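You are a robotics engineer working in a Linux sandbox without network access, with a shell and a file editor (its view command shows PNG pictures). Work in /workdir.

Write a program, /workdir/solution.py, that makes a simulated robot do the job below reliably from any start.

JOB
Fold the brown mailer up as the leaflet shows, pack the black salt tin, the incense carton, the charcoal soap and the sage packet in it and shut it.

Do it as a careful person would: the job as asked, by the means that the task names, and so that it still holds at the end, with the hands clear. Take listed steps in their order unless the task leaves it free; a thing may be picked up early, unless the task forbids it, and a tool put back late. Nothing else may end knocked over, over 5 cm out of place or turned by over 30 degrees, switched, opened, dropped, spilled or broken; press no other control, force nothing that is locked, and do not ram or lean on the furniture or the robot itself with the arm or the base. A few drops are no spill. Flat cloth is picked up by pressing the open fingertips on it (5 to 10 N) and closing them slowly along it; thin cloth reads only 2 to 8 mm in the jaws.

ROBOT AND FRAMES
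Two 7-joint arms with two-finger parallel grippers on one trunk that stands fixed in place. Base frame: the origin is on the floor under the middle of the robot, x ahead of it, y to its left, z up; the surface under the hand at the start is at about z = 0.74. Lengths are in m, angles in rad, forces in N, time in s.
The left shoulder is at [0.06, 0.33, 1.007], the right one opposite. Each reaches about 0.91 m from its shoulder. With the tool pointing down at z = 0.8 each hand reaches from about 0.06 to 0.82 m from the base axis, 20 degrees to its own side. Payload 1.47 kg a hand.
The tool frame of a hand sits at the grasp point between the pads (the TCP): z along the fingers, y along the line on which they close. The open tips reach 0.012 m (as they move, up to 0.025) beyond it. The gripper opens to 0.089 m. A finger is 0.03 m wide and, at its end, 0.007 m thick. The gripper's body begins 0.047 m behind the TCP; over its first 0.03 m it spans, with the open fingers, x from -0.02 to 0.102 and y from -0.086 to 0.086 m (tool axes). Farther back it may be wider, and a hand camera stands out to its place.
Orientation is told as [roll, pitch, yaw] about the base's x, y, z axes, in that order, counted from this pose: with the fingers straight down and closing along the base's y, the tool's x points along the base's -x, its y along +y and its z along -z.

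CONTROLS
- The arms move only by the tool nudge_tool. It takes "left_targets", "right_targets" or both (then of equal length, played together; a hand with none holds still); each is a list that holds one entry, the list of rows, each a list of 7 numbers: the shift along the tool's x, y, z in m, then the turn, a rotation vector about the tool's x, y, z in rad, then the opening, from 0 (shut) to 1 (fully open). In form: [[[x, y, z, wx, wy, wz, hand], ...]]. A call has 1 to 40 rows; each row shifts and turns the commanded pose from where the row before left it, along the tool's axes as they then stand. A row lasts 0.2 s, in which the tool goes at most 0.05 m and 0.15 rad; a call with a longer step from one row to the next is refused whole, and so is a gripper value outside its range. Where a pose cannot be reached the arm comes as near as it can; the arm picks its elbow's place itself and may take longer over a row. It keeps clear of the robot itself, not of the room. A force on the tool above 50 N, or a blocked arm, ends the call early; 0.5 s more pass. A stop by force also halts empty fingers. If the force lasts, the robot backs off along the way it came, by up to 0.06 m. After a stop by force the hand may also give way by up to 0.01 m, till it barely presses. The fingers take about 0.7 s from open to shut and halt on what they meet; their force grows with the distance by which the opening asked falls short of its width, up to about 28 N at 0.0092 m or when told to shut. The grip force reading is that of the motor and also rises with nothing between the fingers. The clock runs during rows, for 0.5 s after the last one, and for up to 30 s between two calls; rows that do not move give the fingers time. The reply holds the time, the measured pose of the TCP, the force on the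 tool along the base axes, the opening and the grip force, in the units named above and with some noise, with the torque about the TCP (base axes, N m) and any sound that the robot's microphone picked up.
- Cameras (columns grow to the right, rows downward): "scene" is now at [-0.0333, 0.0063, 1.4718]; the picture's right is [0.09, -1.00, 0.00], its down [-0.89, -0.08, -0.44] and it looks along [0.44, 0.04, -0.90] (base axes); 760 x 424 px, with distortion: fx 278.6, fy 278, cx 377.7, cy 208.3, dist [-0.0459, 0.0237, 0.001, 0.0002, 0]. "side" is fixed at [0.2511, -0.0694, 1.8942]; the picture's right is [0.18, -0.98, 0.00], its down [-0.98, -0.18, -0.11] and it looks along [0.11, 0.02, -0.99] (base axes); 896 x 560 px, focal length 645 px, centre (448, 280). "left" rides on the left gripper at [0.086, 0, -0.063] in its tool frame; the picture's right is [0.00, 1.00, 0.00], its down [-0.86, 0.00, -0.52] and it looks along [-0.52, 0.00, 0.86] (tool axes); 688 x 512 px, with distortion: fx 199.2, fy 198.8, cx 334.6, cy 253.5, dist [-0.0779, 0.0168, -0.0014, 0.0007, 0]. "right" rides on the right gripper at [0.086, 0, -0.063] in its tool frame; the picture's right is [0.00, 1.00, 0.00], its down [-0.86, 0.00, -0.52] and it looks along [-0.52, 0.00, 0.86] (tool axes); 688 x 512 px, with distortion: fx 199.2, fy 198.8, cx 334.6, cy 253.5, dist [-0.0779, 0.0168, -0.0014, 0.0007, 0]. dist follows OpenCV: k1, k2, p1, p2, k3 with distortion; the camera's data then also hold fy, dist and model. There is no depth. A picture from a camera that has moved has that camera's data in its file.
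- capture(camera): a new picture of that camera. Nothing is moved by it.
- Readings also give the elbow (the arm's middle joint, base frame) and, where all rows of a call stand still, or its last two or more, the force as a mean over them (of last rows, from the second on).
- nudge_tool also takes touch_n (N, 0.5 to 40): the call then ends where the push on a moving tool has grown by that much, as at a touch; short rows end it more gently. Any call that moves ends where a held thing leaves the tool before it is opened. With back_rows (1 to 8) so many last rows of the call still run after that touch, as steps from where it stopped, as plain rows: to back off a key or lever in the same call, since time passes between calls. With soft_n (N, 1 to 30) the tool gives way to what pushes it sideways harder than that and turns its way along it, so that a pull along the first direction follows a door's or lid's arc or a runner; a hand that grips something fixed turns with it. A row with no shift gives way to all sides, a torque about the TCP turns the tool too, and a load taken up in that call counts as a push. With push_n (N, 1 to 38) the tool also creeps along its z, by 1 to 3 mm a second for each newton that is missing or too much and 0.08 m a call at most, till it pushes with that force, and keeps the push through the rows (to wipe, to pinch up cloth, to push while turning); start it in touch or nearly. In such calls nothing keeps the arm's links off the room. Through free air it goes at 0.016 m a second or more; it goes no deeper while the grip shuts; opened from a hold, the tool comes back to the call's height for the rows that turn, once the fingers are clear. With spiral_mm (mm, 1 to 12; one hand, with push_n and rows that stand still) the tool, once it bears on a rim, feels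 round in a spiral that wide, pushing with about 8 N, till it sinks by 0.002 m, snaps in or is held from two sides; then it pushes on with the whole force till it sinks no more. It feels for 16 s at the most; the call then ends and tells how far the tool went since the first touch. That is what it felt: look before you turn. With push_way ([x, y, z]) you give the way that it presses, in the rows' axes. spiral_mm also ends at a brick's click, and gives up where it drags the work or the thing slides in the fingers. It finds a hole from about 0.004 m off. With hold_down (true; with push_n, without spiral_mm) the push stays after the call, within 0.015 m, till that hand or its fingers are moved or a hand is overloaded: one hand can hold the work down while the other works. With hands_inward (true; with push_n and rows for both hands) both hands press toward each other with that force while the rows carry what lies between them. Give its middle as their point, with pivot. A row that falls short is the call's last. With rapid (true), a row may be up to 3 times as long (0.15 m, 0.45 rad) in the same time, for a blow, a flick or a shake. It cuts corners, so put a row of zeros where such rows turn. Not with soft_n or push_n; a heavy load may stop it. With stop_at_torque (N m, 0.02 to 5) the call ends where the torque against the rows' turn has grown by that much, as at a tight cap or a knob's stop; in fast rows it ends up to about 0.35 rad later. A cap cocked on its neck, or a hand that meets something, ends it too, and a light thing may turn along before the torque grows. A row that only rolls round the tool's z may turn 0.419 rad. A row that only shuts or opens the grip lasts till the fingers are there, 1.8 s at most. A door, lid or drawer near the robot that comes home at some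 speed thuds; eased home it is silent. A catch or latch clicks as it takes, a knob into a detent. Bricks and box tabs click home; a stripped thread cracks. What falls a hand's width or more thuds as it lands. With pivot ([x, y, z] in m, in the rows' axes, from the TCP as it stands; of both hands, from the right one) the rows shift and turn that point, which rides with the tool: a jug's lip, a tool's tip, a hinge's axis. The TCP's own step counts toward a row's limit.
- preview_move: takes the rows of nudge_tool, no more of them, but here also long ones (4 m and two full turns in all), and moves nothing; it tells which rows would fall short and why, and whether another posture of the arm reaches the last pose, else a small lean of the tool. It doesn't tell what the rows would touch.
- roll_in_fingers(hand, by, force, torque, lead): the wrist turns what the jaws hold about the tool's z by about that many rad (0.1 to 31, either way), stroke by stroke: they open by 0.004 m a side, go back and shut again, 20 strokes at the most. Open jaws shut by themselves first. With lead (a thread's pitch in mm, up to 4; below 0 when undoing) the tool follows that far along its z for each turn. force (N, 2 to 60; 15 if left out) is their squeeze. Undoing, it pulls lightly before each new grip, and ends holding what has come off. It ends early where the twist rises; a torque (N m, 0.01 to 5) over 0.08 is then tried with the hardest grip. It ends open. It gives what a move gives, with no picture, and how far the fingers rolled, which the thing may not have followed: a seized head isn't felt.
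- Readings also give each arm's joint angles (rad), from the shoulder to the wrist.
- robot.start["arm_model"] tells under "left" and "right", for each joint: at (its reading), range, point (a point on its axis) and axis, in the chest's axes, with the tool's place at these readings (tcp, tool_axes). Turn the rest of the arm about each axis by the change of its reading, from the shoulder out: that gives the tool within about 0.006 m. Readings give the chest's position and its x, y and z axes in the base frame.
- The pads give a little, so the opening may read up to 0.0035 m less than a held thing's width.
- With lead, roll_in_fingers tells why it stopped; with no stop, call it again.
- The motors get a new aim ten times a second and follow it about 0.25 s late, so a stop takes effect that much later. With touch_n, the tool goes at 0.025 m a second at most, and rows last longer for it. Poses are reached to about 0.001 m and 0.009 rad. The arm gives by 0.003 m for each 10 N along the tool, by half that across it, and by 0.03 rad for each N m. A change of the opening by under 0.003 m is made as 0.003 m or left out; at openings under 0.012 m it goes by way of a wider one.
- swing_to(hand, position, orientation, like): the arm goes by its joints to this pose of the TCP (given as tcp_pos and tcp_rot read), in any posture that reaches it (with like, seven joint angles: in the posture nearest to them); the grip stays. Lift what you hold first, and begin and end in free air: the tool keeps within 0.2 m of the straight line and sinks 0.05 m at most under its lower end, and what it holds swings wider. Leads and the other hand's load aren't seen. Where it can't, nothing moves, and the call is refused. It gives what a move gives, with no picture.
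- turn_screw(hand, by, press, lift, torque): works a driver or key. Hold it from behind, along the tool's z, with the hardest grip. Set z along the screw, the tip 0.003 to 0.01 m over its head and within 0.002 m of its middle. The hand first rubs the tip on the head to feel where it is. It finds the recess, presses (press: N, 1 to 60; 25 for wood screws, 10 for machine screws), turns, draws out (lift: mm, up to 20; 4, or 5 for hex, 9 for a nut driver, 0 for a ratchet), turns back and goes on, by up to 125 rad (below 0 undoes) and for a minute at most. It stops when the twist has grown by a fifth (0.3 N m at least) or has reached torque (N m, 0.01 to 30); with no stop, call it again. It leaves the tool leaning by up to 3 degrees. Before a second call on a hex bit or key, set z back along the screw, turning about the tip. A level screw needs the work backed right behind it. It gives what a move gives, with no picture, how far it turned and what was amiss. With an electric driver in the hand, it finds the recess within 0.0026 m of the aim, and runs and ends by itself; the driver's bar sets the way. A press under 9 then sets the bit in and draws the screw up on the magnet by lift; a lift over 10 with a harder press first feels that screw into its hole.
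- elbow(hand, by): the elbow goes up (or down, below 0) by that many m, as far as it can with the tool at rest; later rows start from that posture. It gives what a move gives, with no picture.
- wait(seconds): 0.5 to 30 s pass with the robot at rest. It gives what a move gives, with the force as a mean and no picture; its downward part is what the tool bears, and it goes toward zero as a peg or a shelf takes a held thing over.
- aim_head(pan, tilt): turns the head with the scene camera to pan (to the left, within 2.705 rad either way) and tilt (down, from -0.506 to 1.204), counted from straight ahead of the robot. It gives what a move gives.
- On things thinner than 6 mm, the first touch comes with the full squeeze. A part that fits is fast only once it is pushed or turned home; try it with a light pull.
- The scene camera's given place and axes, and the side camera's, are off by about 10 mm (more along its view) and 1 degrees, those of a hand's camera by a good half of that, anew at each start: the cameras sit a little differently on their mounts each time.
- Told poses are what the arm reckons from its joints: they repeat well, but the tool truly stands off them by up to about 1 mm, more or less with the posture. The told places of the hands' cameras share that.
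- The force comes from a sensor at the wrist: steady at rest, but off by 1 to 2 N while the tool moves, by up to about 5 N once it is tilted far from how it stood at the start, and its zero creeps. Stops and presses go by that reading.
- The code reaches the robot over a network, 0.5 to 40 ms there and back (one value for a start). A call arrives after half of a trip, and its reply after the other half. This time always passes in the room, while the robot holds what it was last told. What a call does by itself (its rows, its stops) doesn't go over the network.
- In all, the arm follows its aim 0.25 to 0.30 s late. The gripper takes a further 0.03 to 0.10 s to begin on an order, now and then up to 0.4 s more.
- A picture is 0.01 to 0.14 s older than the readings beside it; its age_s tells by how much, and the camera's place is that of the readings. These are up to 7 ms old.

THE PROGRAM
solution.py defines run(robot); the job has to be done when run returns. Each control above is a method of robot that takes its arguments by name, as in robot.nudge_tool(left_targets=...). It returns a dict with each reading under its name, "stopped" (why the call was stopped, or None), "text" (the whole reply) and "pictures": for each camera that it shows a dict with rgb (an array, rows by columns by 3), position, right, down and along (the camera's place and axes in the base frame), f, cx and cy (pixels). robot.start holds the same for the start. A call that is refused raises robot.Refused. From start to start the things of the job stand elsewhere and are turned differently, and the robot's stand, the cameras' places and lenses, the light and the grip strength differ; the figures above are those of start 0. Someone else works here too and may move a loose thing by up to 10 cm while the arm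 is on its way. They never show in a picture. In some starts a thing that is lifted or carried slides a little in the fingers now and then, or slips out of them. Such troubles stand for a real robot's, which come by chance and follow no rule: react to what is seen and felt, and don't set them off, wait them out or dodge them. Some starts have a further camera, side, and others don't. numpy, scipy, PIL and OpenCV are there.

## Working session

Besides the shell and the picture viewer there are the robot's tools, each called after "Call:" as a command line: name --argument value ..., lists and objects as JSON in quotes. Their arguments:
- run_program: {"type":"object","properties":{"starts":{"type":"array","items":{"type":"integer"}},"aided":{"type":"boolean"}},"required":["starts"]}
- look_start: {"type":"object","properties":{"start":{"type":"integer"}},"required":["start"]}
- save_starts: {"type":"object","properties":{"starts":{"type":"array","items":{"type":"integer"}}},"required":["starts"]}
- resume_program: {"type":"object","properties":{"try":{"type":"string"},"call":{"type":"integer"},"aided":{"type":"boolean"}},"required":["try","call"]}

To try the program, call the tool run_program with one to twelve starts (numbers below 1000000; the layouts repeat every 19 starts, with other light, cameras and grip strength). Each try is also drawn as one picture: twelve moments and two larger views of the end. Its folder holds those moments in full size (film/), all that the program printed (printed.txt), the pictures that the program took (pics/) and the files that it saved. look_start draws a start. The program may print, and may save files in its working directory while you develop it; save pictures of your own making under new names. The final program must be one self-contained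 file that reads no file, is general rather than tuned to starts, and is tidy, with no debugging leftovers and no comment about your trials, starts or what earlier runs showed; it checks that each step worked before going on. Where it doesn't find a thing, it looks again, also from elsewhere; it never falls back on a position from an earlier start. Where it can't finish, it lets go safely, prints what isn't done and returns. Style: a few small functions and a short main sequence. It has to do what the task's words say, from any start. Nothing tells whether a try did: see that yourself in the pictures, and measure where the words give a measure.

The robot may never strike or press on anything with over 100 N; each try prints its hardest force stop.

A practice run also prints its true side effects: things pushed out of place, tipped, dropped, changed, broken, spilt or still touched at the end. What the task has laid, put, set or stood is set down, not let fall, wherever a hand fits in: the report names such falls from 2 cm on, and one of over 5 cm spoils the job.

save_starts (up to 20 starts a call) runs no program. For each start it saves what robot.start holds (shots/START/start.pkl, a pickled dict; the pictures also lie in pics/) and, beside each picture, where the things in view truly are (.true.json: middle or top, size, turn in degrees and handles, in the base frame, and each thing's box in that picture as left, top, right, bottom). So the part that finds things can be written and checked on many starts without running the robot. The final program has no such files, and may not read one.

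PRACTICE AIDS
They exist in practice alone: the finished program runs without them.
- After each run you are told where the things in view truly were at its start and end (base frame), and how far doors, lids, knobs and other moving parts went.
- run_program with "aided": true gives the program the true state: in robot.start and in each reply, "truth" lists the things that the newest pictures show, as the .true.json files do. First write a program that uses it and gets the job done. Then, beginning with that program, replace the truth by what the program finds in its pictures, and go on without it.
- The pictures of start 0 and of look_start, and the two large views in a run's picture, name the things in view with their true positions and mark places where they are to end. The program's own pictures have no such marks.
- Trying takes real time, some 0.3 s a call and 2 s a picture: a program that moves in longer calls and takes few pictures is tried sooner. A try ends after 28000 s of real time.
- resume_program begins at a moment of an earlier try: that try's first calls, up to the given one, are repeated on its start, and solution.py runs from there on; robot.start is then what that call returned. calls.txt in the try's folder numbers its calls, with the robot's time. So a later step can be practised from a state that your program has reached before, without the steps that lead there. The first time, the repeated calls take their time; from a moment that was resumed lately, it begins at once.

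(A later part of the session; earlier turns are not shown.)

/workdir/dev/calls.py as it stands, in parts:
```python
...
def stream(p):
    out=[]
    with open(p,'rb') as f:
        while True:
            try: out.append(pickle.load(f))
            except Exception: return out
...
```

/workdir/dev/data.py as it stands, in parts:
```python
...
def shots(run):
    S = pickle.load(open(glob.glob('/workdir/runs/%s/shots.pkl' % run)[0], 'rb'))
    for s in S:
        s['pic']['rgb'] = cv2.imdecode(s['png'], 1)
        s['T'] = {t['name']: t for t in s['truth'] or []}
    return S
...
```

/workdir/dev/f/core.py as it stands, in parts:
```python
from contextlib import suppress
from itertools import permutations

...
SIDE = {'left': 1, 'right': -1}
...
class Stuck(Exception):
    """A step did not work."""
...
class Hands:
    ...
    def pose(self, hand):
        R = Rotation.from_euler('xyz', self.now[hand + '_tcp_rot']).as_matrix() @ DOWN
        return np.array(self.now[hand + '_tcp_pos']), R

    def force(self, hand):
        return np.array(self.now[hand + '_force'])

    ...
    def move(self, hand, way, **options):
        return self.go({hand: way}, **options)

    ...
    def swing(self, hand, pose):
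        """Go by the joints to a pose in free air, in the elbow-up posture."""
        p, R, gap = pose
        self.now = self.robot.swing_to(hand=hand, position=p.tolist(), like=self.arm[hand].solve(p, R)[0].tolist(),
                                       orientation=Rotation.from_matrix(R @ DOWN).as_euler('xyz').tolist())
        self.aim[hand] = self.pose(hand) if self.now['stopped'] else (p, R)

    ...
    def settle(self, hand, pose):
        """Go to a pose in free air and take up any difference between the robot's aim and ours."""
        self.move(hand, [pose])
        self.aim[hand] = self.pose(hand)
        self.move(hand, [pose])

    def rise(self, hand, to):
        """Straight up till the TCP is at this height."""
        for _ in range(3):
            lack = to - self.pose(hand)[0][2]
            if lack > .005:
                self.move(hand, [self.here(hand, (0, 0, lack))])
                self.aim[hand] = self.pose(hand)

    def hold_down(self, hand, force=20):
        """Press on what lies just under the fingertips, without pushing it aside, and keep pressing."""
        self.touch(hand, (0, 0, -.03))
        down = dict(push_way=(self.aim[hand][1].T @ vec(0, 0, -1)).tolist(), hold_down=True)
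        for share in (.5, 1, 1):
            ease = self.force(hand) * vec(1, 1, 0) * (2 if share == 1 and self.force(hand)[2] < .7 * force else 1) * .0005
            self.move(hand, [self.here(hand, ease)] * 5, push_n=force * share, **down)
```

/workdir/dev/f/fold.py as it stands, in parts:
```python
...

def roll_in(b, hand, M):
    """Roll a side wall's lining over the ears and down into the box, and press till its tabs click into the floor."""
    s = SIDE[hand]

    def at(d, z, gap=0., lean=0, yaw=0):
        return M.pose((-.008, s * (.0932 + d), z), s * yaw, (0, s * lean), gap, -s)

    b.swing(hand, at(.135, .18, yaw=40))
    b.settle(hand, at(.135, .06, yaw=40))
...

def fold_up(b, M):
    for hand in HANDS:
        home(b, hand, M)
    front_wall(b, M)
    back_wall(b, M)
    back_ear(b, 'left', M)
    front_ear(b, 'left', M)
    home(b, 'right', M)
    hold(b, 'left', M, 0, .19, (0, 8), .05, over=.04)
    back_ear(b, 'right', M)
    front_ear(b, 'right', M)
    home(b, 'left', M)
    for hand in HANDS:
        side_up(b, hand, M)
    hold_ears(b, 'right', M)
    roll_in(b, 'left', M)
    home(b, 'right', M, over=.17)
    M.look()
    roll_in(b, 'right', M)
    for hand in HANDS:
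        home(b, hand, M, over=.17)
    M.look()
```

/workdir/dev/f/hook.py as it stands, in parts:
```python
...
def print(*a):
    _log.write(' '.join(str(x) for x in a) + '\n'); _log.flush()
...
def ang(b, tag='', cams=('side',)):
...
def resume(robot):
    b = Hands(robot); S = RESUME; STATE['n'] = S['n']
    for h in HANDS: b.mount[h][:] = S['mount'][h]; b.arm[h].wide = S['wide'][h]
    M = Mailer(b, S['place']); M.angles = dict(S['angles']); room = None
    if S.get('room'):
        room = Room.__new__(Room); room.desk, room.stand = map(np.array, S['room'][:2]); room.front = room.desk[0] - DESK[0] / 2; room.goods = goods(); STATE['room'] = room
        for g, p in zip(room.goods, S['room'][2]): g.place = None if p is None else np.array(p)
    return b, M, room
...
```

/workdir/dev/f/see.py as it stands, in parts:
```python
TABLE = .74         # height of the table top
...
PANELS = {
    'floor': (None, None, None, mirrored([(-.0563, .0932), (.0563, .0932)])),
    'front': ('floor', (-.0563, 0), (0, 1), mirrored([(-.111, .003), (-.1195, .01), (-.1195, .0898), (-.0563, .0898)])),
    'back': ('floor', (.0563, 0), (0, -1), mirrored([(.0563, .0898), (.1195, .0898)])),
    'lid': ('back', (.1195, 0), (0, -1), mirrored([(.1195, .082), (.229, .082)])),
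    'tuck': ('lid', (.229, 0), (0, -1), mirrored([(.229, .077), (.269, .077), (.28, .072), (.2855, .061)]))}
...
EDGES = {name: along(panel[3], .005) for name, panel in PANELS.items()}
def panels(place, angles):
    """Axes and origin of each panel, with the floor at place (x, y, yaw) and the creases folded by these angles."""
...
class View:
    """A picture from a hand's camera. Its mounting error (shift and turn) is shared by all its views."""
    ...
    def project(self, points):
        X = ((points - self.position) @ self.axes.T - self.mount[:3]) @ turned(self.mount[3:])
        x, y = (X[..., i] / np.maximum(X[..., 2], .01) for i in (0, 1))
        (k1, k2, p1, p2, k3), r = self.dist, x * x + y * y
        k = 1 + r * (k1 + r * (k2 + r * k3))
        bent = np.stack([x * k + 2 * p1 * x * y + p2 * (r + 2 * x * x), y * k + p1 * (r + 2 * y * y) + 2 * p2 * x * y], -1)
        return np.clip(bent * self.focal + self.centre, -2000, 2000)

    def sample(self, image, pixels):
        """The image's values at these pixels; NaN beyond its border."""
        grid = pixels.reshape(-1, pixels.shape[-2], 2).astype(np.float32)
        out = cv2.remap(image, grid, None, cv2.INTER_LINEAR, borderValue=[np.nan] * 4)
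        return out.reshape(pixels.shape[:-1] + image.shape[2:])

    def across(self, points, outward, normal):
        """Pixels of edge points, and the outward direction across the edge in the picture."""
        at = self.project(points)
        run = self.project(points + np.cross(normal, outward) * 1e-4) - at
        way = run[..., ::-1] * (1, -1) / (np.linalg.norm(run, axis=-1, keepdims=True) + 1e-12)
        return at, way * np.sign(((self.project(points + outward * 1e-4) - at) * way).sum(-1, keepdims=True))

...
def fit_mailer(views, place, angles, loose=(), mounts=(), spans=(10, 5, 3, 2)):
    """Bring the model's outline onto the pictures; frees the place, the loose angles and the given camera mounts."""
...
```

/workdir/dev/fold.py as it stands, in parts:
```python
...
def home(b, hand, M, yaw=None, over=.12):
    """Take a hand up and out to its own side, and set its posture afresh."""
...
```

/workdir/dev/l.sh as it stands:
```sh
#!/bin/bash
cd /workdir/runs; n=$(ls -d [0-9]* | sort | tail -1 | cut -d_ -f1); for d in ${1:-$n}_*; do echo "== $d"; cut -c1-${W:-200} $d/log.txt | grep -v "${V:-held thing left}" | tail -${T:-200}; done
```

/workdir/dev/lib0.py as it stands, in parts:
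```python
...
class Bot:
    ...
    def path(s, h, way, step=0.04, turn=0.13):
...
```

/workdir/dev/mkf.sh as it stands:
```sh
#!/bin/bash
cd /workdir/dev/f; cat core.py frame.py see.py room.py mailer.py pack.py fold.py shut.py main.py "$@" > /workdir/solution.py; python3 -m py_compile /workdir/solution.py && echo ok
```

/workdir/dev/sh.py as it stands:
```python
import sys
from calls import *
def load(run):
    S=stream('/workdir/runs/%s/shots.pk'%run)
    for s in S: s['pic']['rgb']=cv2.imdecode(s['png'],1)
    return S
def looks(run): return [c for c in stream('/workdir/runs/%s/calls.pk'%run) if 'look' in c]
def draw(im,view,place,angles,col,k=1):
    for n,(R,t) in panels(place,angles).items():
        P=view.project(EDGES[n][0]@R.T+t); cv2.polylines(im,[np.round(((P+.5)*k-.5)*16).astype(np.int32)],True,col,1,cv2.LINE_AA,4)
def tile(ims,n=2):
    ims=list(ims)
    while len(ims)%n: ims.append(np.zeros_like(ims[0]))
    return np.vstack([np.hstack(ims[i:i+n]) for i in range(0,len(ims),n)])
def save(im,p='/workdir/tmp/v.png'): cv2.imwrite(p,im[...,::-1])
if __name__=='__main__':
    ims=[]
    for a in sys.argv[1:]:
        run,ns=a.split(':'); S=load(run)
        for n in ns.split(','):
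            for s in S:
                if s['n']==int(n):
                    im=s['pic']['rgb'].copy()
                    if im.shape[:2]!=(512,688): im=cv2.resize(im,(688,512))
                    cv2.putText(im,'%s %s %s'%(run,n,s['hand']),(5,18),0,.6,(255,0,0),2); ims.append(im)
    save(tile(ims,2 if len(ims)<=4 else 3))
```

```bash
cd /workdir; dev/l.sh 071; dev/l.sh 072; dev/py dev/calls.py 070_start1 424 445 l
```

```text
== 071_start1
429 start o31.7 gf0.4 F[ 0.4 -1.   0.6] [ 0.435  0.104 -1.   ] back=90.6 front=91.1 lbe=89.5 lfe=89.5 ll=62.9 lr=97.9 lw=89.1 rbe=85.6 rfe=86.6 rr=5.8 rw=34.6 rg=-0.8
433 0.027 o28.8 gf3.6 F[-0.5 -2.8  0.1]  
437 0.024 o25.5 gf3.8 F[-0.7 -2.8 -1.9]  ll=73.4 lr=90.4
441 0.021 o22.9 gf6.2 F[-0.3 -2.3 -2.4]  ll=82.6 lr=84.0
445 0.018 o20.9 gf8.2 F[-1.1 -0.8 -2.5]  ll=88.8 lr=79.8
449 0.015 o16.7 gf4.8 F[-0.2  0.2 -2.2]  ll=99.4 lr=73.2
453 0.012 o13.6 gf6.2 F[-1.3  0.3 -2.4]  ll=105.9 lr=69.9
457 0.009 o10.8 gf5.6 F[-0.8  0.7 -2.8]  ll=109.5 lr=69.3
461 0.006 o9.7 gf9.9 F[-1.2  2.  -3.8]  lr=70.2
465 0.003 o9.7 gf22.0 F[-1.5  1.7 -4.6] [ 0.437  0.106 -1.   ] 
469 0.006 o9.7 gf10.2 F[-0.7  2.2 -3. ]  ll=109.0 lr=71.0 rl=18.8 rw=35.3
473 0.009 o9.7 gf21.7 F[-0.1  2.9 -0.4]  ll=106.8 lr=73.3 rbe=86.6 rfe=87.5 rw=36.5
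477 0.012 o12.8 gf0.9 F[0.5 1.6 0.3]  ll=105.0 lr=74.1
481 0.015 o16.1 gf0.6 F[-1.3  2.   0. ]  
== 072_start1
431 12 o16.5 gf13.8 F[-0.5 -4.8  1.2] [ 0.436  0.104 -1.   ] back=90.6 front=91.2 ll=100.5 lr=72.5 lw=89.4 rbe=85.7 rfe=86.6 rl=18.8 rr=5.8 rw=34.6 rg=-0.8
435 9 o9.2 gf9.6 F[-0.8 -1.5  0.1]  ll=110.7 lr=69.4 lw=90.0
439 6 o9.2 gf9.2 F[-0.3 -0.2  2.7]  
443 0.012 o9.2 gf9.4 F[-2.4  0.7  7.6]  
447 0.01 o9.2 gf9.4 F[-3.5  1.3 11.1]  
451 0.008 o9.2 gf8.9 F[-2.6  2.9 11.2]  
455 0.006 o9.2 gf8.9 F[-2.8  3.  11.5]  lfe=89.6
459 0.004 o9.2 gf9.3 F[-1.9  1.9 11.5]  
463 open o18.0 gf0.2 F[-0.7  0.3 -0.2]  ll=109.0
468 up o29.9 gf0.0 F[ 0.1 -0.1 -0.2]  lg=-1.0
477 pressed o0.0 gf17.6 F[-0.8 -0.4 19.2]  back=91.1 ll=107.2 lr=71.8
424 roll_in nu |l tip[-8.4 94.7 72.4] g36 F[-1.1 -0.3  2.4]
425 roll_in nu |l tip[-7.6 86.5 50.4] g20 F[-1.7 -0.3  7.1]
426 roll_in nu |l tip[-8.1 81.7  7.7] g32 F[ 0.4 -1.   0.6]
427 roll_in nu |l tip[-8.8 89.  14.7] g14 F[-0.7 -2.2 -2.3]
428 roll_in nu |l tip[-8.  89.9 16.3] g12 F[-0.1  0.1 -0.3]
429 roll_in nu |l tip[-6.8 90.8 10.8] g9 F[-8.1  5.4 23. ]
430 roll_in nu |l tip[-7.8 90.1  7.3] g18 F[ 0.  -0.3 -0.2]
431 roll_in nu |l tip[-8.5 88.9 15.6] g13 F[-1.2  1.7 -0.5]
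432 roll_in nu |l tip[-5.8 90.6  6.5] g9 F[-2.1  4.8 11.1]
433 roll_in nu |l tip[-7.9 89.9  7.2] g18 F[-0.2 -0.   0. ]
434 roll_in nu |l tip[-8.  89.9  7.6] g30 F[-0.2 -0.  -0.5]
435 rise nu |l tip[-7.9 89.5 85.4] g30 F[-0.2 -0.3  0. ]
436 settle nu |l tip[-8.3 89.5 79.9] g0 F[-0.1 -0.1 -0.2]
437 settle nu |l tip[-8.1 89.9 80. ] g0 F[-0.5  0.3 -0.4]
438 touch nu |l tip[-8.8 89.6 68.3] g0 F[-0.7  1.1  1. ]
439 hold_down nu |l tip[-7.5 89.3 68. ] g0 F[-2.9  0.5  8.1]
440 hold_down nu |l tip[-7.5 89.3 67.8] g0 F[-4.1  1.7 19.2]
441 hold_down nu |l tip[-7.5 89.2 67.7] g0 F[-1.   1.2 20.7]
```

```bash
cd /workdir; cat > dev/f/e.py <<'E'
def run(robot):
    b, M, room = resume(robot); hand = 'left'; s = 1
    def at(d, z, gap=0., lean=0, yaw=0):
        return M.pose((-.008, s * (.0932 + d), z), s * yaw, (0, s * lean), gap, -s)
    def say(t): ang(b, '%s o%.2f gf%.1f F%s' % (t, b.now['left_opening'] * 1e3, b.now['left_gripper_force'], b.force(hand)), ('right', 'left', 'side'))
    def pinch(gap, z): return at(min(.0015 - gap, -.0034 - gap / 2), z, gap)
    b.move(hand, [pinch(gap, z) for gap, z in ((.0285, .01), (.025, .011), (.0215, .012), (.018, .013), (.014, .015))] + [pinch(.014, .015)] * 2); say(14)
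    for ask in (.0102, .0097, .0092, .0087, .0082, .0077):
        b.move(hand, [pinch(ask + .0035, .015)] * 2 + [pinch(ask, .015)] * 5); say(ask)
    b.move(hand, [pinch(.003, .015)] * 3); say(3)
    b.move(hand, [pinch(.003, z) for z in np.linspace(.015, .002, 8)]); say('down')
    b.move(hand, [pinch(.003, .009)] + [pinch(.018, .009)] * 4); say('open')
    b.move(hand, [at(-.0185, .009, .03)] * 2)
    b.rise(hand, TABLE + .11); say('up')
    b.settle(hand, at(-.004, .08))
    b.hold_down(hand, 20); say('pressed')
E
dev/mkf.sh hook.py state.py e.py; cat dev/f/state.py | cut -c1-300
```

```text
ok
RESUME = {'n': 426, 'mount': {'left': [-0.00282, 0.0003, -0.00299, -0.0114, 0.01316, 0.00299], 'right': [0.00025, -0.00616, 0.00564, -7e-05, 0.00181, -0.00366]}, 'wide': {'left': 0.4100000000000007, 'right': 0.5699999999999993}, 'place': [0.435, 0.104, -1.0], 'angles': {'front': 90.8, 'left front ea
```

Call:
resume_program --try "070_start1" --call 426 --aided true

```text
start 1: the program ran to its end; ended at 681 s after 54 calls; force stops 0; side effects: order box right front ear is still touched; order box right back ear is still touched; order box left roll is still touched; order box right dust is still touched; picture: runs/073_start1/film.png
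truly, at the start (base frame, m): brown mailer middle [0.419, -0.018, 0.741], turned -98.0 degrees; black salt tin middle [0.571, 0.159, 0.749], turned 100.0 degrees; brown mailer inside top [0.423, -0.019, 0.743], turned -98.0 degrees; incense carton middle [0.728, 0.147, 0.749], turned 42.0 degrees; charcoal soap middle [0.416, -0.448, 0.749], turned 25.0 degrees; sage packet middle [0.523, -0.347, 0.749], turned 99.0 degrees; brown mailer left lid wing middle [0.606, 0.063, 0.741], turned to 0.0 degrees (shut 90.0, open 0.0); brown mailer right inner wall middle [0.393, -0.21, 0.741], turned to 0.0 degrees (shut 90.0, open 0.0); brown mailer left back ear middle [0.52, 0.084, 0.741], turned to 0.0 degrees (shut 90.0, open 0.0); brown mailer right wall top middle [0.397, -0.177, 0.741], turned to 0.0 degrees (shut 90.0, open 0.0); brown mailer left inner wall middle [0.445, 0.174, 0.741], turned to 0.0 degrees (shut 90.0, open 0.0); brown mailer left wall top middle [0.44, 0.14, 0.741], turned to 0.0 degrees (shut 90.0, open 0.0); leaflet middle [0.716, -0.421, 0.873], turned -91.0 degrees; brown mailer right back ear middle [0.489, -0.144, 0.741], turned to 0.0 degrees (shut 90.0, open 0.0); brown mailer left outer wall middle [0.435, 0.106, 0.741], turned to -0.0 degrees (shut 90.0, open 0.0); brown mailer right outer wall middle [0.402, -0.142, 0.741], turned to -0.0 degrees (shut 90.0, open 0.0)
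truly, at the end (base frame, m): brown mailer middle [0.436, 0.104, 0.741], turned -91.0 degrees; black salt tin middle [0.65, 0.392, 0.75], turned 121.0 degrees; brown mailer inside top [0.44, 0.104, 0.743], turned -91.0 degrees; incense carton middle [0.68, 0.319, 0.749], turned 57.0 degrees; charcoal soap middle [0.416, -0.448, 0.749], turned 25.0 degrees; sage packet middle [0.523, -0.347, 0.749], turned 99.0 degrees; brown mailer left wall top middle [0.437, 0.193, 0.805], turned to 87.7 degrees (shut 90.0, open 0.0); brown mailer right back ear middle [0.466, 0.013, 0.771], turned to 86.8 degrees (shut 90.0, open 0.0); brown mailer right front ear middle [0.404, 0.014, 0.771], turned to 87.5 degrees (shut 90.0, open 0.0); brown mailer left inner wall middle [0.437, 0.191, 0.774], turned to 92.7 degrees (shut 90.0, open 0.0); brown mailer left outer wall middle [0.437, 0.197, 0.773], turned to 90.4 degrees (shut 90.0, open 0.0); brown mailer right outer wall middle [0.434, -0.015, 0.76], turned to 36.6 degrees (shut 90.0, open 0.0); brown mailer right wall top middle [0.434, -0.042, 0.781], turned to 5.8 degrees (shut 90.0, open 0.0); brown mailer left lid wing middle [0.494, 0.209, 0.86], turned to -1.0 degrees (shut 90.0, open 0.0); brown mailer right inner wall middle [0.434, -0.06, 0.811], turned to 18.8 degrees (shut 90.0, open 0.0); brown mailer right lid wing middle [0.491, -0.002, 0.86], turned to -0.8 degrees (shut 90.0, open 0.0)
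truly, parts that move: brown mailer left lid wing turns from 90 (shut) to 0 (open) degrees: 0 at the start, -1 to 0 on the way, -1 at the end; brown mailer right inner wall turns from 90 (shut) to 0 (open) degrees: 0 at the start, 0 to 18.8 on the way, 18.8 at the end; brown mailer left back ear turns from 90 (shut) to 0 (open) degrees: 0 at the start, 0 to 0 on the way, 0 at the end; brown mailer right wall top turns from 90 (shut) to 0 (open) degrees: 0 at the start, 0 to 5.8 on the way, 5.8 at the end; brown mailer left inner wall turns from 90 (shut) to 0 (open) degrees: 0 at the start, 0 to 109.4 on the way, 92.7 at the end; brown mailer left wall top turns from 90 (shut) to 0 (open) degrees: 0 at the start, 0 to 97.9 on the way, 87.7 at the end; brown mailer right back ear turns from 90 (shut) to 0 (open) degrees: 0 at the start, 0 to 86.8 on the way, 86.8 at the end; brown mailer left outer wall turns from 90 (shut) to 0 (open) degrees: -0 at the start, -0 to 90.4 on the way, 90.4 at the end
```

```bash
cd /workdir; dev/l.sh 073
```

```text
== 073_start1
430 14 o16.50 gf6.8 F[-0.7 -2.1 -3.3] [ 0.436  0.105 -1.   ] back=90.6 front=91.2 lfe=89.5 ll=100.6 lr=72.5 lw=89.4 rbe=85.5 rfe=86.5 rl=18.8 rr=5.8 rw=34.6 rg=-0.8
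434 0.0102 o10.80 gf5.6 F[-1.1  1.3 -2.4]  ll=109.4 lr=69.3
438 0.0097 o10.80 gf2.9 F[ 0.1  1.3 -0.8]  
442 0.0092 o10.80 gf3.6 F[ 0.8  2.5 -0.1]  back=91.1
446 0.0087 o10.80 gf3.5 F[ 0.5  0.5 -0.1]  rw=35.3
450 0.0082 o9.70 gf3.9 F[ 0.2  2.1 -0.2]  lr=70.7
454 0.0077 o9.70 gf13.4 F[ 0.5 -0.2  0. ]  ll=107.8 lr=72.4 rw=36.4
458 3 o9.70 gf16.0 F[0.6 0.5 0. ]  
462 down o9.70 gf16.5 F[-5.9  4.6 20.1]  ll=104.7 lr=75.5
466 open o18.70 gf0.1 F[-0.6  0.6 -0.6]  ll=103.0 lr=76.1
471 up o29.70 gf0.0 F[ 0.1  0.2 -0.3]  lg=-1.0
  #474 hold_down/touch: heard: click, click
480 pressed o0.00 gf15.8 F[-0.3  1.3 21. ]  ll=92.7 lr=87.7
```

```bash
cd /workdir
python3 - <<'E'
p='dev/f/fold.py'; s=open(p).read()
a=s.index("def roll_in("); e=s.index("def fold_up(")
s=s[:a]+'''def by_wall(M, hand, d, z, gap=0., lean=0, yaw=0):
    """The pose with the inner fingertip this far outside a side wall's crease."""
    s = SIDE[hand]
    return M.pose((-.008, s * (.0932 + d), z), s * yaw, (0, s * lean), gap, -s)


def roll_in(b, hand, M):
    """Roll a side wall's lining over the ears and down into the box."""
    at = partial(by_wall, M, hand)
    b.swing(hand, at(.135, .18, yaw=40))
    b.settle(hand, at(.135, .06, yaw=40))
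    b.move(hand, [at(.08, .075, yaw=30), at(.04, .081, yaw=15), at(.012, .079)], step=.01)
    # Shut fingers crease the narrow rim; then one finger backs the wall while the other bends the lining down.
    b.move(hand, [at(.003, .079), at(-.004, .078), at(-.011, .073), at(-.017, .063)], step=.002)
    b.move(hand, [at(-.017, .073, gap) for gap in np.linspace(0, .036, 10)], step=.004)
    b.move(hand, [at(-.019, .057, .036, 8, 8), *(at(-.018, .056, gap, 8, 8) for gap in (.031, .026, .021, .021)), at(-.016, .049, .019, 4, 4)], step=.002)
    b.move(hand, [at(-.016, .049, .019, 4, 4), at(-.024, .043, .028), at(-.028, .022, .032), at(-.028, .008, .032)], step=.004)
    b.move(hand, [at(.0015 - gap, .02 - .35 * gap, gap) for gap in np.arange(.0285, .014, -.0035)])


def lock(b, hand, M):
    """Tap the lining outward till its tabs stand over their slots, then press on the wall; they click home."""
    at, b.clicks = partial(by_wall, M, hand), 0
    for first in (.0102, .0105, .01, .0108):
        b.move(hand, [at(-.0034 - gap / 2, .015, gap) for ask in np.arange(first, .007, -.0005) for gap in [ask + .0035] * 2 + [ask] * 5])
        b.move(hand, [at(-.0034 - gap / 2, .015, gap) for gap in (.018, .018, .03, .03)])
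        b.rise(hand, TABLE + .11)
        b.settle(hand, at(-.004, .08))
        b.hold_down(hand, 20)
        if b.clicks:
            M.angles.update({name: 90 for name in ('front', 'back', *(f'{hand} {p}' for p in ('wall', 'rim', 'lining', 'front ear', 'back ear')))})
            return
        b.move(hand, [at(-.004, .08)] + [at(-.02, .08, .034)] * 3)
        b.move(hand, [at(-.02, .015, .034)], step=.01, touch_n=10)
        b.move(hand, [at(-.0034 - gap / 2, .015, gap) for gap in (.026, .02, .014)])
    raise Stuck(f'the {hand} wall did not lock')


'''+s[e:]
s=s.replace("    roll_in(b, 'left', M)\n","    roll_in(b, 'left', M)\n    lock(b, 'left', M)\n").replace("    roll_in(b, 'right', M)\n","    roll_in(b, 'right', M)\n    lock(b, 'right', M)\n")
open(p,'w').write(s)
p='dev/f/core.py'; s=open(p).read()
s=s.replace("from itertools import","from functools import partial\nfrom itertools import")
open(p,'w').write(s)
E
cat > tmp/t20.py <<'E'
from sh import *
import glob,os
short=lambda n:''.join(w[0] for w in n.split()) if ' ' in n and n.split()[1] != 'wing' else n[0] + 'g' if ' ' in n else n
for d in sorted(glob.glob('/workdir/runs/0[5-7]*/calls.pk')):
    r=d.split('/')[-2]; L=looks(r)
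    if len(L)>3: print(r,len(L),os.path.getsize(d.replace('calls','shots'))>>20,L[0]['who'],L[-1]['who'])
for c in looks('068_start0'):
    p,A=c['true']; print(c['look'],c['who'],p,' '.join('%s=%.0f'%(short(k),v) for k,v in sorted(A.items()) if abs(v)>2))
E
dev/py tmp/t20.py | cut -c1-220
```

```text
050_start0 21 42 make_room fold_up/hold_ears
050_start1 21 38 make_room fold_up/hold_ears
050_start9 21 40 make_room fold_up
067_start0 17 36 make_room fold_up/side_up/hold
067_start9 18 36 make_room fold_up/side_up/hold
068_start0 26 39 side_up/hold shut
070_start1 21 41 make_room fold_up/hold_ears
070_start10 28 66 make_room pack/look_inside
302 side_up/hold [ 0.377  0.113 -1.   ] back=72 front=76 lbe=82 lfe=83 rbe=81 rfe=83
332 side_up [ 0.377  0.112 -1.   ] lbe=82 lfe=83 ll=16 lr=11 lw=47 rfe=83
346 side_up/hold [ 0.377  0.112 -1.   ] back=72 front=76 lbe=82 lfe=83 ll=16 lr=11 lw=47 lid=3 rbe=81 rfe=83
377 side_up [ 0.377  0.113 -1.   ] lfe=83 ll=16 lr=11 lw=47 rfe=83 rl=17 rr=8 rw=47
393 hold_ears [ 0.377  0.113 -1.   ] back=90 front=91 lid=-3 rbe=85 rfe=87 rl=17 rr=8 rw=37 tuck=10
423  [ 0.377  0.114 -1.   ] back=89 front=91 lbe=90 lfe=90 ll=89 lr=91 lw=90 tuck=9
457  [ 0.375  0.111 -1.   ] lfe=90 lr=91 lw=90 rbe=90 rfe=90 rl=90 rr=89 rw=90
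471 pack [ 0.375  0.111 -1.   ] back=89 front=91 lbe=90 lfe=90 ll=88 lr=91 lw=90 tuck=9
480 pack [ 0.375  0.111 -1.   ] back=89 front=91 lfe=90 ll=88 lr=91 rr=89 tuck=9
496 pack [ 0.375  0.111 -1.   ] back=89 front=91 rbe=90 rfe=90 rl=90 rr=89 rw=90 tuck=9
507 pack [ 0.376  0.111 -1.   ] back=89 front=91 lr=91 rfe=90 rl=90 rr=89 tuck=9
523 pack [ 0.376  0.111 -1.   ] back=89 front=91 lfe=90 ll=88 lr=91 lw=90 rfe=90 rl=90 rr=89 rw=90
532 pack [ 0.376  0.111 -1.   ] back=89 front=91 lr=91 rfe=90 rl=90 rr=89 tuck=9
549 pack [ 0.376  0.111 -1.   ] back=89 front=91 ll=88 lr=91 rl=90 rr=89 tuck=9
558 pack [ 0.376  0.111 -1.   ] back=89 front=91 lfe=90 ll=88 lr=91 rr=89 tuck=9
572 fold_wing/hold_wall [ 0.376  0.112 -1.   ] back=89 front=91 rbe=90 rfe=90 rl=86 rr=94 rw=90 tuck=9
580 fold_wing [0.373 0.113 0.   ] front=90 lbe=90 lr=91 lg=81 rbe=90 rfe=90 rl=86 rr=94 rw=90
584 fold_wing [0.373 0.113 0.   ] front=90 lr=91 lw=90 lg=86 rbe=90 rfe=90 rl=86 rr=94 rw=90
594 fold_wing [0.372 0.11  0.   ] lfe=90 ll=88 lr=91 lw=90 lg=86 rfe=90 rl=86 rr=93 rw=90
606 fold_wing/hold_wall [0.373 0.11  0.   ] back=89 front=90 lbe=90 lfe=90 ll=85 lr=95 lw=90 lg=86 tuck=9
614 fold_wing [ 0.37   0.109 -2.   ] front=90 lbe=90 lfe=90 ll=85 lr=95 lw=90 lg=86 rbe=90 rr=93 rg=82
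618 fold_wing [ 0.37   0.109 -2.   ] front=90 lbe=90 lfe=90 ll=85 lr=95 lw=90 lg=86 rr=93 rw=90 rg=85
628 fold_wing [ 0.37  0.11 -1.  ] lfe=90 ll=85 lr=95 lw=90 lg=86 rfe=90 rl=86 rr=93 rw=90 rg=85
636 shut [ 0.368  0.11  -1.   ] back=89 lbe=90 ll=85 lr=95 lw=90 lg=86 rbe=90 rl=86 rg=85
653 shut [ 0.369  0.11  -1.   ] back=91 front=90 lbe=90 lfe=90 ll=85 lg=88 lid=59 rbe=90 rfe=90 rg=88 tuck=103
664 shut [0.348 0.11  0.   ] lbe=90 lfe=90 ll=85 lr=94 lw=90 lg=86 rfe=90 rr=93 rw=90 rg=85
```

```bash
cd /workdir; cat > dev/ds.py <<'E'
from sh import *
import os
short=lambda n:''.join(w[0] for w in n.split()) if ' ' in n and n.split()[1] != 'wing' else n[0] + 'g' if ' ' in n else n
def dataset(run):
    S={s['n']:s for s in stream('/workdir/runs/%s/shots.pk'%run)}; out=[]; A={}
    if run=='068_start0': A={'lid':3,'tuck':9}
    for c in looks(run):
        p,T=c['true']; A={**A,**T}
        if p is None or c['look'] not in S: continue
        out.append(dict(run=run,n=c['look'],who=c['who'],place=p,angles={k:v for k,v in A.items()},fresh=T,shots=[S[c['look']-1],S[c['look']]],mount=c['mount'],before=c['before'],args=c['args'],fit=(c['place'],c['angles'])))
    return out
def views(d):
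    V=[]
    for s in d['shots']:
        pic=dict(s['pic'],rgb=cv2.imdecode(s['png'],1)); v=View(pic,d['mount'][s['hand']].copy()); v.raw=pic['rgb']; v.now=s['now']; v.hand=s['hand']; V.append(v)
    return V
if __name__=='__main__':
    ims=[]
    for a in sys.argv[1:]:
        run,ns=a.split(':')
        for d in dataset(run):
            if str(d['n']) in ns.split(','):
                for v in views(d):
                    im=v.raw.copy(); draw(im,v,d['place'],d['angles'],(0,255,0)); cv2.putText(im,'%s %d %s %s'%(run,d['n'],d['who'],v.hand),(5,18),0,.6,(255,0,0),2); ims.append(im)
    save(tile(ims,2 if len(ims)<=4 else 3))
E
dev/py dev/ds.py 068_start0:377,393,423
```

```text
(no output)
```

View /workdir/tmp/v.png

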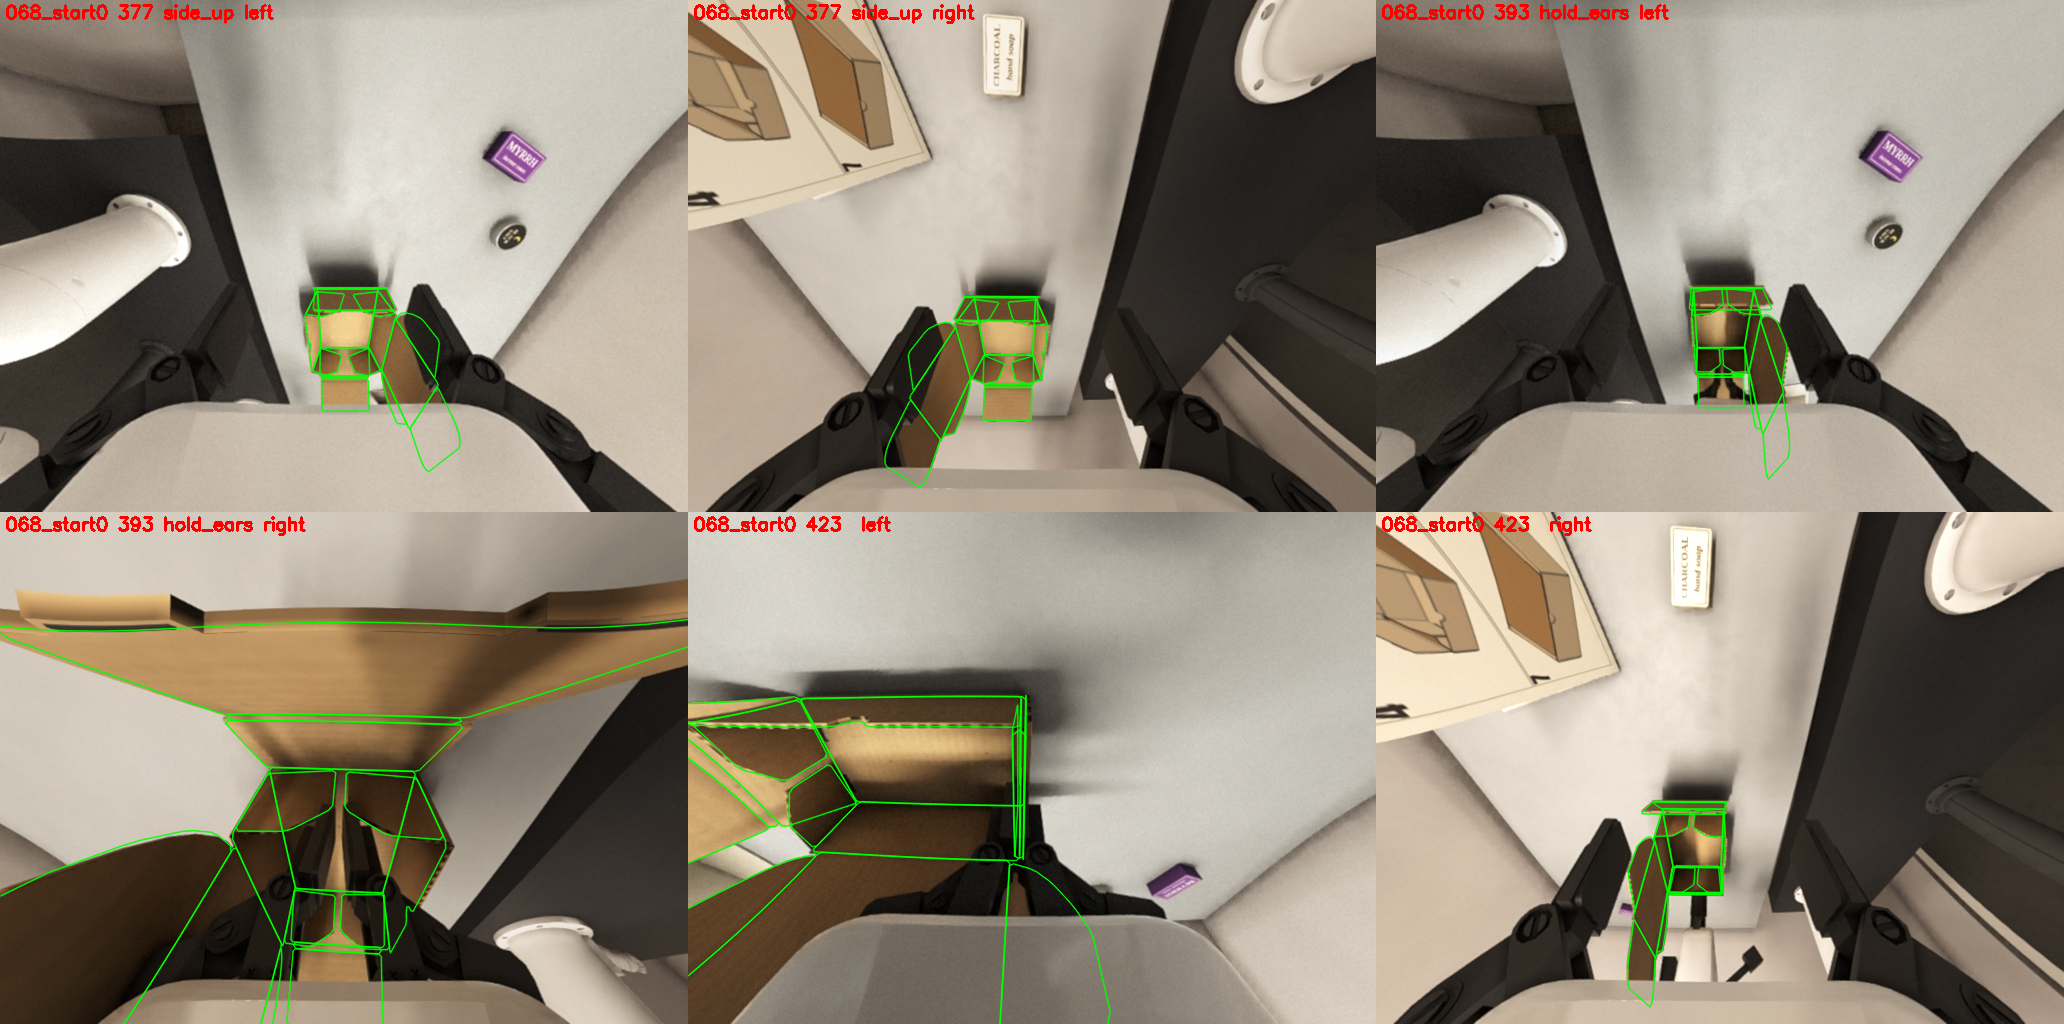

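```bash
cd /workdir; cat > tmp/t21.py <<'E'
from ds import *
import sys
R=['050_start9','067_start9','067_start0','068_start0','070_start1','070_start10']
for run in sys.argv[1:] or R:
    print(run); last=None
    for d in dataset(run):
        if d['who'].startswith('make_room'): continue
        V=views(d); p0=d['place']+(.002,-.002,.7)
        p,A,miss,m=fit_mailer(V,p0,d['angles'])
        e=(p-d['place'])*(1e3,1e3,1); f=(d['fit'][0]-d['place'])*(1e3,1e3,1)
        print(d['n'],d['who'].replace('fold_up/',''),'oracle',np.round(e,1),[int(x[0].sum()) for x in m],'%.2f'%np.median(np.abs(miss)),'run',np.round(f,1))
E
dev/py tmp/t21.py 068_start0 070_start10
```

```text
068_start0
302 side_up/hold oracle [ 1.4  1.5 -0.3] [41, 129] 0.60 run [ 1.4 -1.4 -0.3]
332 side_up oracle [-0.4  1.4 -0.4] [214, 255] 0.44 run [-0.4  1.2 -0.4]
346 side_up/hold oracle [-0.3  1.  -0.3] [68, 224] 0.58 run [-0.6  0.4 -0.3]
377 side_up oracle [-1.1 -1.1 -0.6] [200, 261] 0.63 run [-1.6  3.7 -0.7]
393 hold_ears oracle [-0.9  0.  -0.4] [134, 109] 0.67 run [-1.2  0.1 -0.2]
423  oracle [-0.9  0.6 -0.3] [111, 266] 0.75 run [-1.   4.1 -0.2]
457  oracle [-0.7 -2.  -0.9] [210, 255] 0.86 run [-0.8 -1.9 -0.7]
471 pack oracle [ 0.2  1.4 -0.9] [183, 224] 0.63 run [-0.7  2.2 -0.5]
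480 pack oracle [ 0.2  1.1 -0.8] [189, 258] 0.60 run [-0.4  1.8 -0.7]
496 pack oracle [ 0.6 -0.6 -0.2] [97, 197] 0.71 run [ 0.5 -0.3 -0.1]
507 pack oracle [-0.2 -0.1 -0.1] [95, 214] 0.56 run [-0.7  0.1 -0.2]
523 pack oracle [ 0.  -0.8 -0.1] [99, 154] 0.57 run [-0.8 -0.9 -0.2]
532 pack oracle [ 0.1 -0.1 -0.1] [96, 209] 0.61 run [-0.5  0.2 -0.2]
549 pack oracle [-0.9  0.9  0. ] [183, 95] 0.53 run [-1.2  1.1 -0. ]
558 pack oracle [-0.7  1.1 -0. ] [194, 92] 0.53 run [-1.   1.3 -0. ]
572 fold_wing/hold_wall oracle [ 0.  -0.5 -0.5] [97, 134] 0.67 run [-0.2 -0.4 -0.2]
580 fold_wing oracle [ 0.7 -1.5  0.3] [176, 92] 0.51 run [ 0.6 -1.7  0.5]
584 fold_wing oracle [ 0.8 -1.2  0.2] [180, 97] 0.48 run [ 0.7 -1.5  0.4]
594 fold_wing oracle [-0.8  1.   0.1] [238, 245] 0.89 run [-1.  -1.8 -0.2]
606 fold_wing/hold_wall oracle [-0.8  0.1 -0.4] [122, 240] 0.58 run [-0.9  3.1 -0.2]
614 fold_wing oracle [-0.1 -0.2  0.5] [114, 186] 0.51 run [-0.2 -0.2  0.5]
618 fold_wing oracle [ 0.  -0.4  0.7] [114, 189] 0.51 run [-0.2 -0.4  0.5]
628 fold_wing oracle [-1.   0.6 -0.4] [219, 255] 0.74 run [-2.1  0.3 -0.5]
636 shut oracle [-0.3 -1.  -0.8] [84, 230] 0.71 run [-4.2  0.8  0.8]
653 shut oracle [0.7 0.7 0.4] [18, 160] 0.51 run [ 0.2 -1.5  0.6]
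664 shut oracle [ 1.2  2.5 -0.1] [224, 229] 0.38 run [-0.9 -2.5 -0.4]
070_start10
203 front_wall/hold oracle [ 0.6  0.2 -0.1] [118, 96] 0.41 run [ 0.6  0.2 -0.1]
220 front_wall oracle [ 0.2 -0.6 -0.2] [92, 54] 0.37 run [-0.2 -0.6 -0.1]
232 front_wall oracle [ 0.1 -0.2 -0.3] [245, 49] 0.46 run [ 0.2 -0.3 -0.3]
245 back_wall/hold oracle [ 0.9  0.7 -0.2] [259, 94] 0.40 run [ 1.2  0.5 -0.2]
276 back_wall/hold oracle [ 0.9  2.1 -0.5] [140, 124] 0.67 run [ 1.   2.2 -0.5]
289 back_wall oracle [-0.1  2.  -0. ] [254, 36] 0.43 run [ 0.2  2.  -0.1]
300 back_ear oracle [ 0.3  2.1 -0.1] [226, 36] 0.42 run [ 0.2  2.  -0.1]
311 front_ear oracle [ 0.4  2.1 -0.1] [205, 36] 0.36 run [ 0.2  2.  -0.2]
326 hold oracle [ 0.5  1.6 -0.5] [100, 185] 0.58 run [ 0.8 -1.  -0.4]
337 back_ear oracle [ 0.8 -1.1 -0.4] [98, 161] 0.54 run [ 0.7  1.7 -0.4]
348 front_ear oracle [ 1.1 -1.2 -0.4] [81, 140] 0.50 run [ 0.8  1.6 -0.4]
366 side_up/hold oracle [ 0.7  0.6 -0.2] [222, 147] 0.44 run [ 0.7  0.3 -0.2]
399 side_up oracle [ 0.1  2.1 -0.2] [248, 202] 0.53 run [ 0.3  0.4 -0.3]
413 side_up/hold oracle [ 0.1  1.  -0.3] [85, 190] 0.49 run [ 0.   0.7 -0.2]
444 side_up oracle [ 0.   2.  -0.1] [263, 184] 0.67 run [-0.4 -4.4 -0. ]
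460 hold_ears oracle [-0.5  0.2 -0.1] [168, 121] 0.54 run [-0.5  0.3 -0. ]
490 fold_up oracle [0.7 2.1 0. ] [140, 293] 0.84 run [0.7 2.5 0.2]
524 fold_up oracle [0.3 0.7 0.3] [255, 232] 0.82 run [ 0.3  1.5 -0. ]
539 pack oracle [ 0.9  1.1 -0.1] [217, 199] 0.72 run [ 0.6  2.4 -0.4]
547 pack/look_inside oracle [ 0.9  1.4 -0.4] [223, 223] 0.72 run [ 0.8  2.8 -0.4]
```

```bash
cd /workdir; cat > tmp/t22.py <<'E'
from ds import *
import sys
def hidden(points, eye, frames, skip):
    out = np.zeros(len(points), bool)
    for name, (R, t) in frames.items():
        if name == skip: continue
        p, e = (points - t) @ R, (eye - t) @ R
        k = p[:, 2] / (p[:, 2] - e[2] + 1e-12)
        hit = p + (e - p) * k[:, None]
        P, O, _ = EDGES[name][0], EDGES[name][1], 0
        out |= (k > .01) & (k < 1) & (((hit[:, None] - P) * O).sum(-1).max(1) < 0)
    return out
def edge_score(v, place, angles, names):
    if not hasattr(v,'tensor'):
        gy, gx = np.gradient(v.shade, axis=(0, 1)); s = gx + 1j * gy
        t = (s ** 2).sum(-1) / ((np.abs(s) ** 2).sum(-1) + .1 ** 2) * cv2.dilate((v.brown > .15).astype(np.uint8), np.ones((3, 3)))
        v.tensor = np.dstack([t.real, t.imag]).astype(np.float32)
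    frames = panels(place, angles); total = 0
    for n in names:
        R, t = frames[n]; P, O = EDGES[n][0] @ R.T + t, EDGES[n][1] @ R.T
        hinge, axis = PANELS[n][1:3]
        free = np.abs(np.cross(EDGES[n][0][:, :2] - hinge, axis)) > .012
        at, way = v.across(P, O, R[:, 2])
        L = np.linalg.norm(v.project(P + np.cross(R[:, 2], O) * .005) - at, axis=1)
        T = np.nan_to_num(v.sample(v.tensor, at[:, None] + way[:, None] * np.arange(-2, 2.1, 1)[:, None]))
        w = (way[:, 0] + 1j * way[:, 1]) ** 2
        sc = (T[..., 0] * w.real[:, None] + T[..., 1] * w.imag[:, None]).max(1)
        ok = free & ~hidden(P, v.position, frames, n)
        total += ((sc - .25) * np.minimum(L, 5) * ok).sum()
    return total
def family(n): return [n]+[m for c,p in PANELS.items() if p[0]==n for m in family(c)]
if __name__=='__main__':
  for run in sys.argv[1:]:
    print(run); last={}
    for d in dataset(run):
        if d['who'].startswith('make_room'): continue
        A=d['angles']; ch=[k for k in A if abs(A[k]-last.get(k,0))>20]; 
        w=d['who'].split('/')[-1]
        if ch and last or ch and run[:3]!='068':
            V=views(d); p=fit_mailer(V,d['place'],A)[0]; s=''
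            for k in ch:
                if 'rim' in k or 'lining' in k: continue
                g=np.arange(-10,121,3); sc=np.array([sum(edge_score(v,p,{**A,k:a},family(k)) for v in V) for a in g])
                far=np.abs(g-A[k])>15
                s+=' | %s true %.0f best %d score %.0f other %.0f@%d'%(short(k),A[k],g[sc.argmax()],sc[~far].max(),sc[far].max(),g[far][sc[far].argmax()])
            print(d['n'],w,s)
        last=A
E
dev/py tmp/t22.py 068_start0 070_start10 067_start9 070_start1 2>&1 | grep -v Warn | cut -c1-250
```

```text
  free = np.abs(np.cross(EDGES[n][0][:, :2] - hinge, axis)) > .012
068_start0
332 side_up  | lw true 47 best 47 score 148 other 55@77
377 side_up  | rw true 47 best 47 score 136 other 67@86
423   | lw true 90 best 89 score 73 other 3@113
457   | rw true 90 best 95 score 172 other 90@47
580 fold_wing  | lg true 81 best 86 score 41 other 29@8
614 fold_wing  | rg true 82 best 89 score 55 other 39@98
653 shut  | lid true 59 best 59 score 78 other -9@89 | tuck true 103 best 98 score 103 other 46@86
070_start10
232 front_wall  | front true 79 best 80 score 133 other -15@95
289 back_wall  | back true 77 best 77 score -50 other -93@104
326 hold  | lfe true 80 best 80 score 90 other 76@98 | lbe true 81 best 86 score 92 other 83@98
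366 hold  | rfe true 83 best 83 score 69 other 30@-1 | rbe true 81 best 80 score 43 other -1@110
399 side_up  | lw true 47 best 47 score 117 other 54@86
444 side_up  | rw true 47 best 47 score 175 other 66@74
490 fold_up  | lw true 90 best 89 score 133 other 14@14
524 fold_up  | rw true 90 best 95 score 177 other 91@107
067_start9
155 front_wall  | front true 78 best 77 score 138 other 11@95
211 back_wall  | back true 77 best 77 score -71 other -115@104
248 hold  | lfe true 83 best 77 score 52 other 35@101 | lbe true 82 best 80 score 55 other 42@98
288 hold  | rfe true 82 best 83 score 43 other 28@-1 | rbe true 80 best 80 score 50 other 1@110
320 side_up  | lw true 46 best 47 score 157 other 61@77
070_start1
191 front_wall  | front true 79 best 77 score 81 other 22@95
248 back_wall  | back true 77 best 77 score -105 other -179@104
285 hold  | lfe true 83 best 77 score 45 other 37@98 | lbe true 82 best 77 score 54 other 39@98
325 hold  | rbe true 81 best 83 score 47 other -2@110 | rfe true 83 best 86 score 22 other 21@11
356 side_up  | lw true 47 best 47 score 131 other 48@77
401 side_up  | rw true 48 best 47 score 166 other 45@80
```

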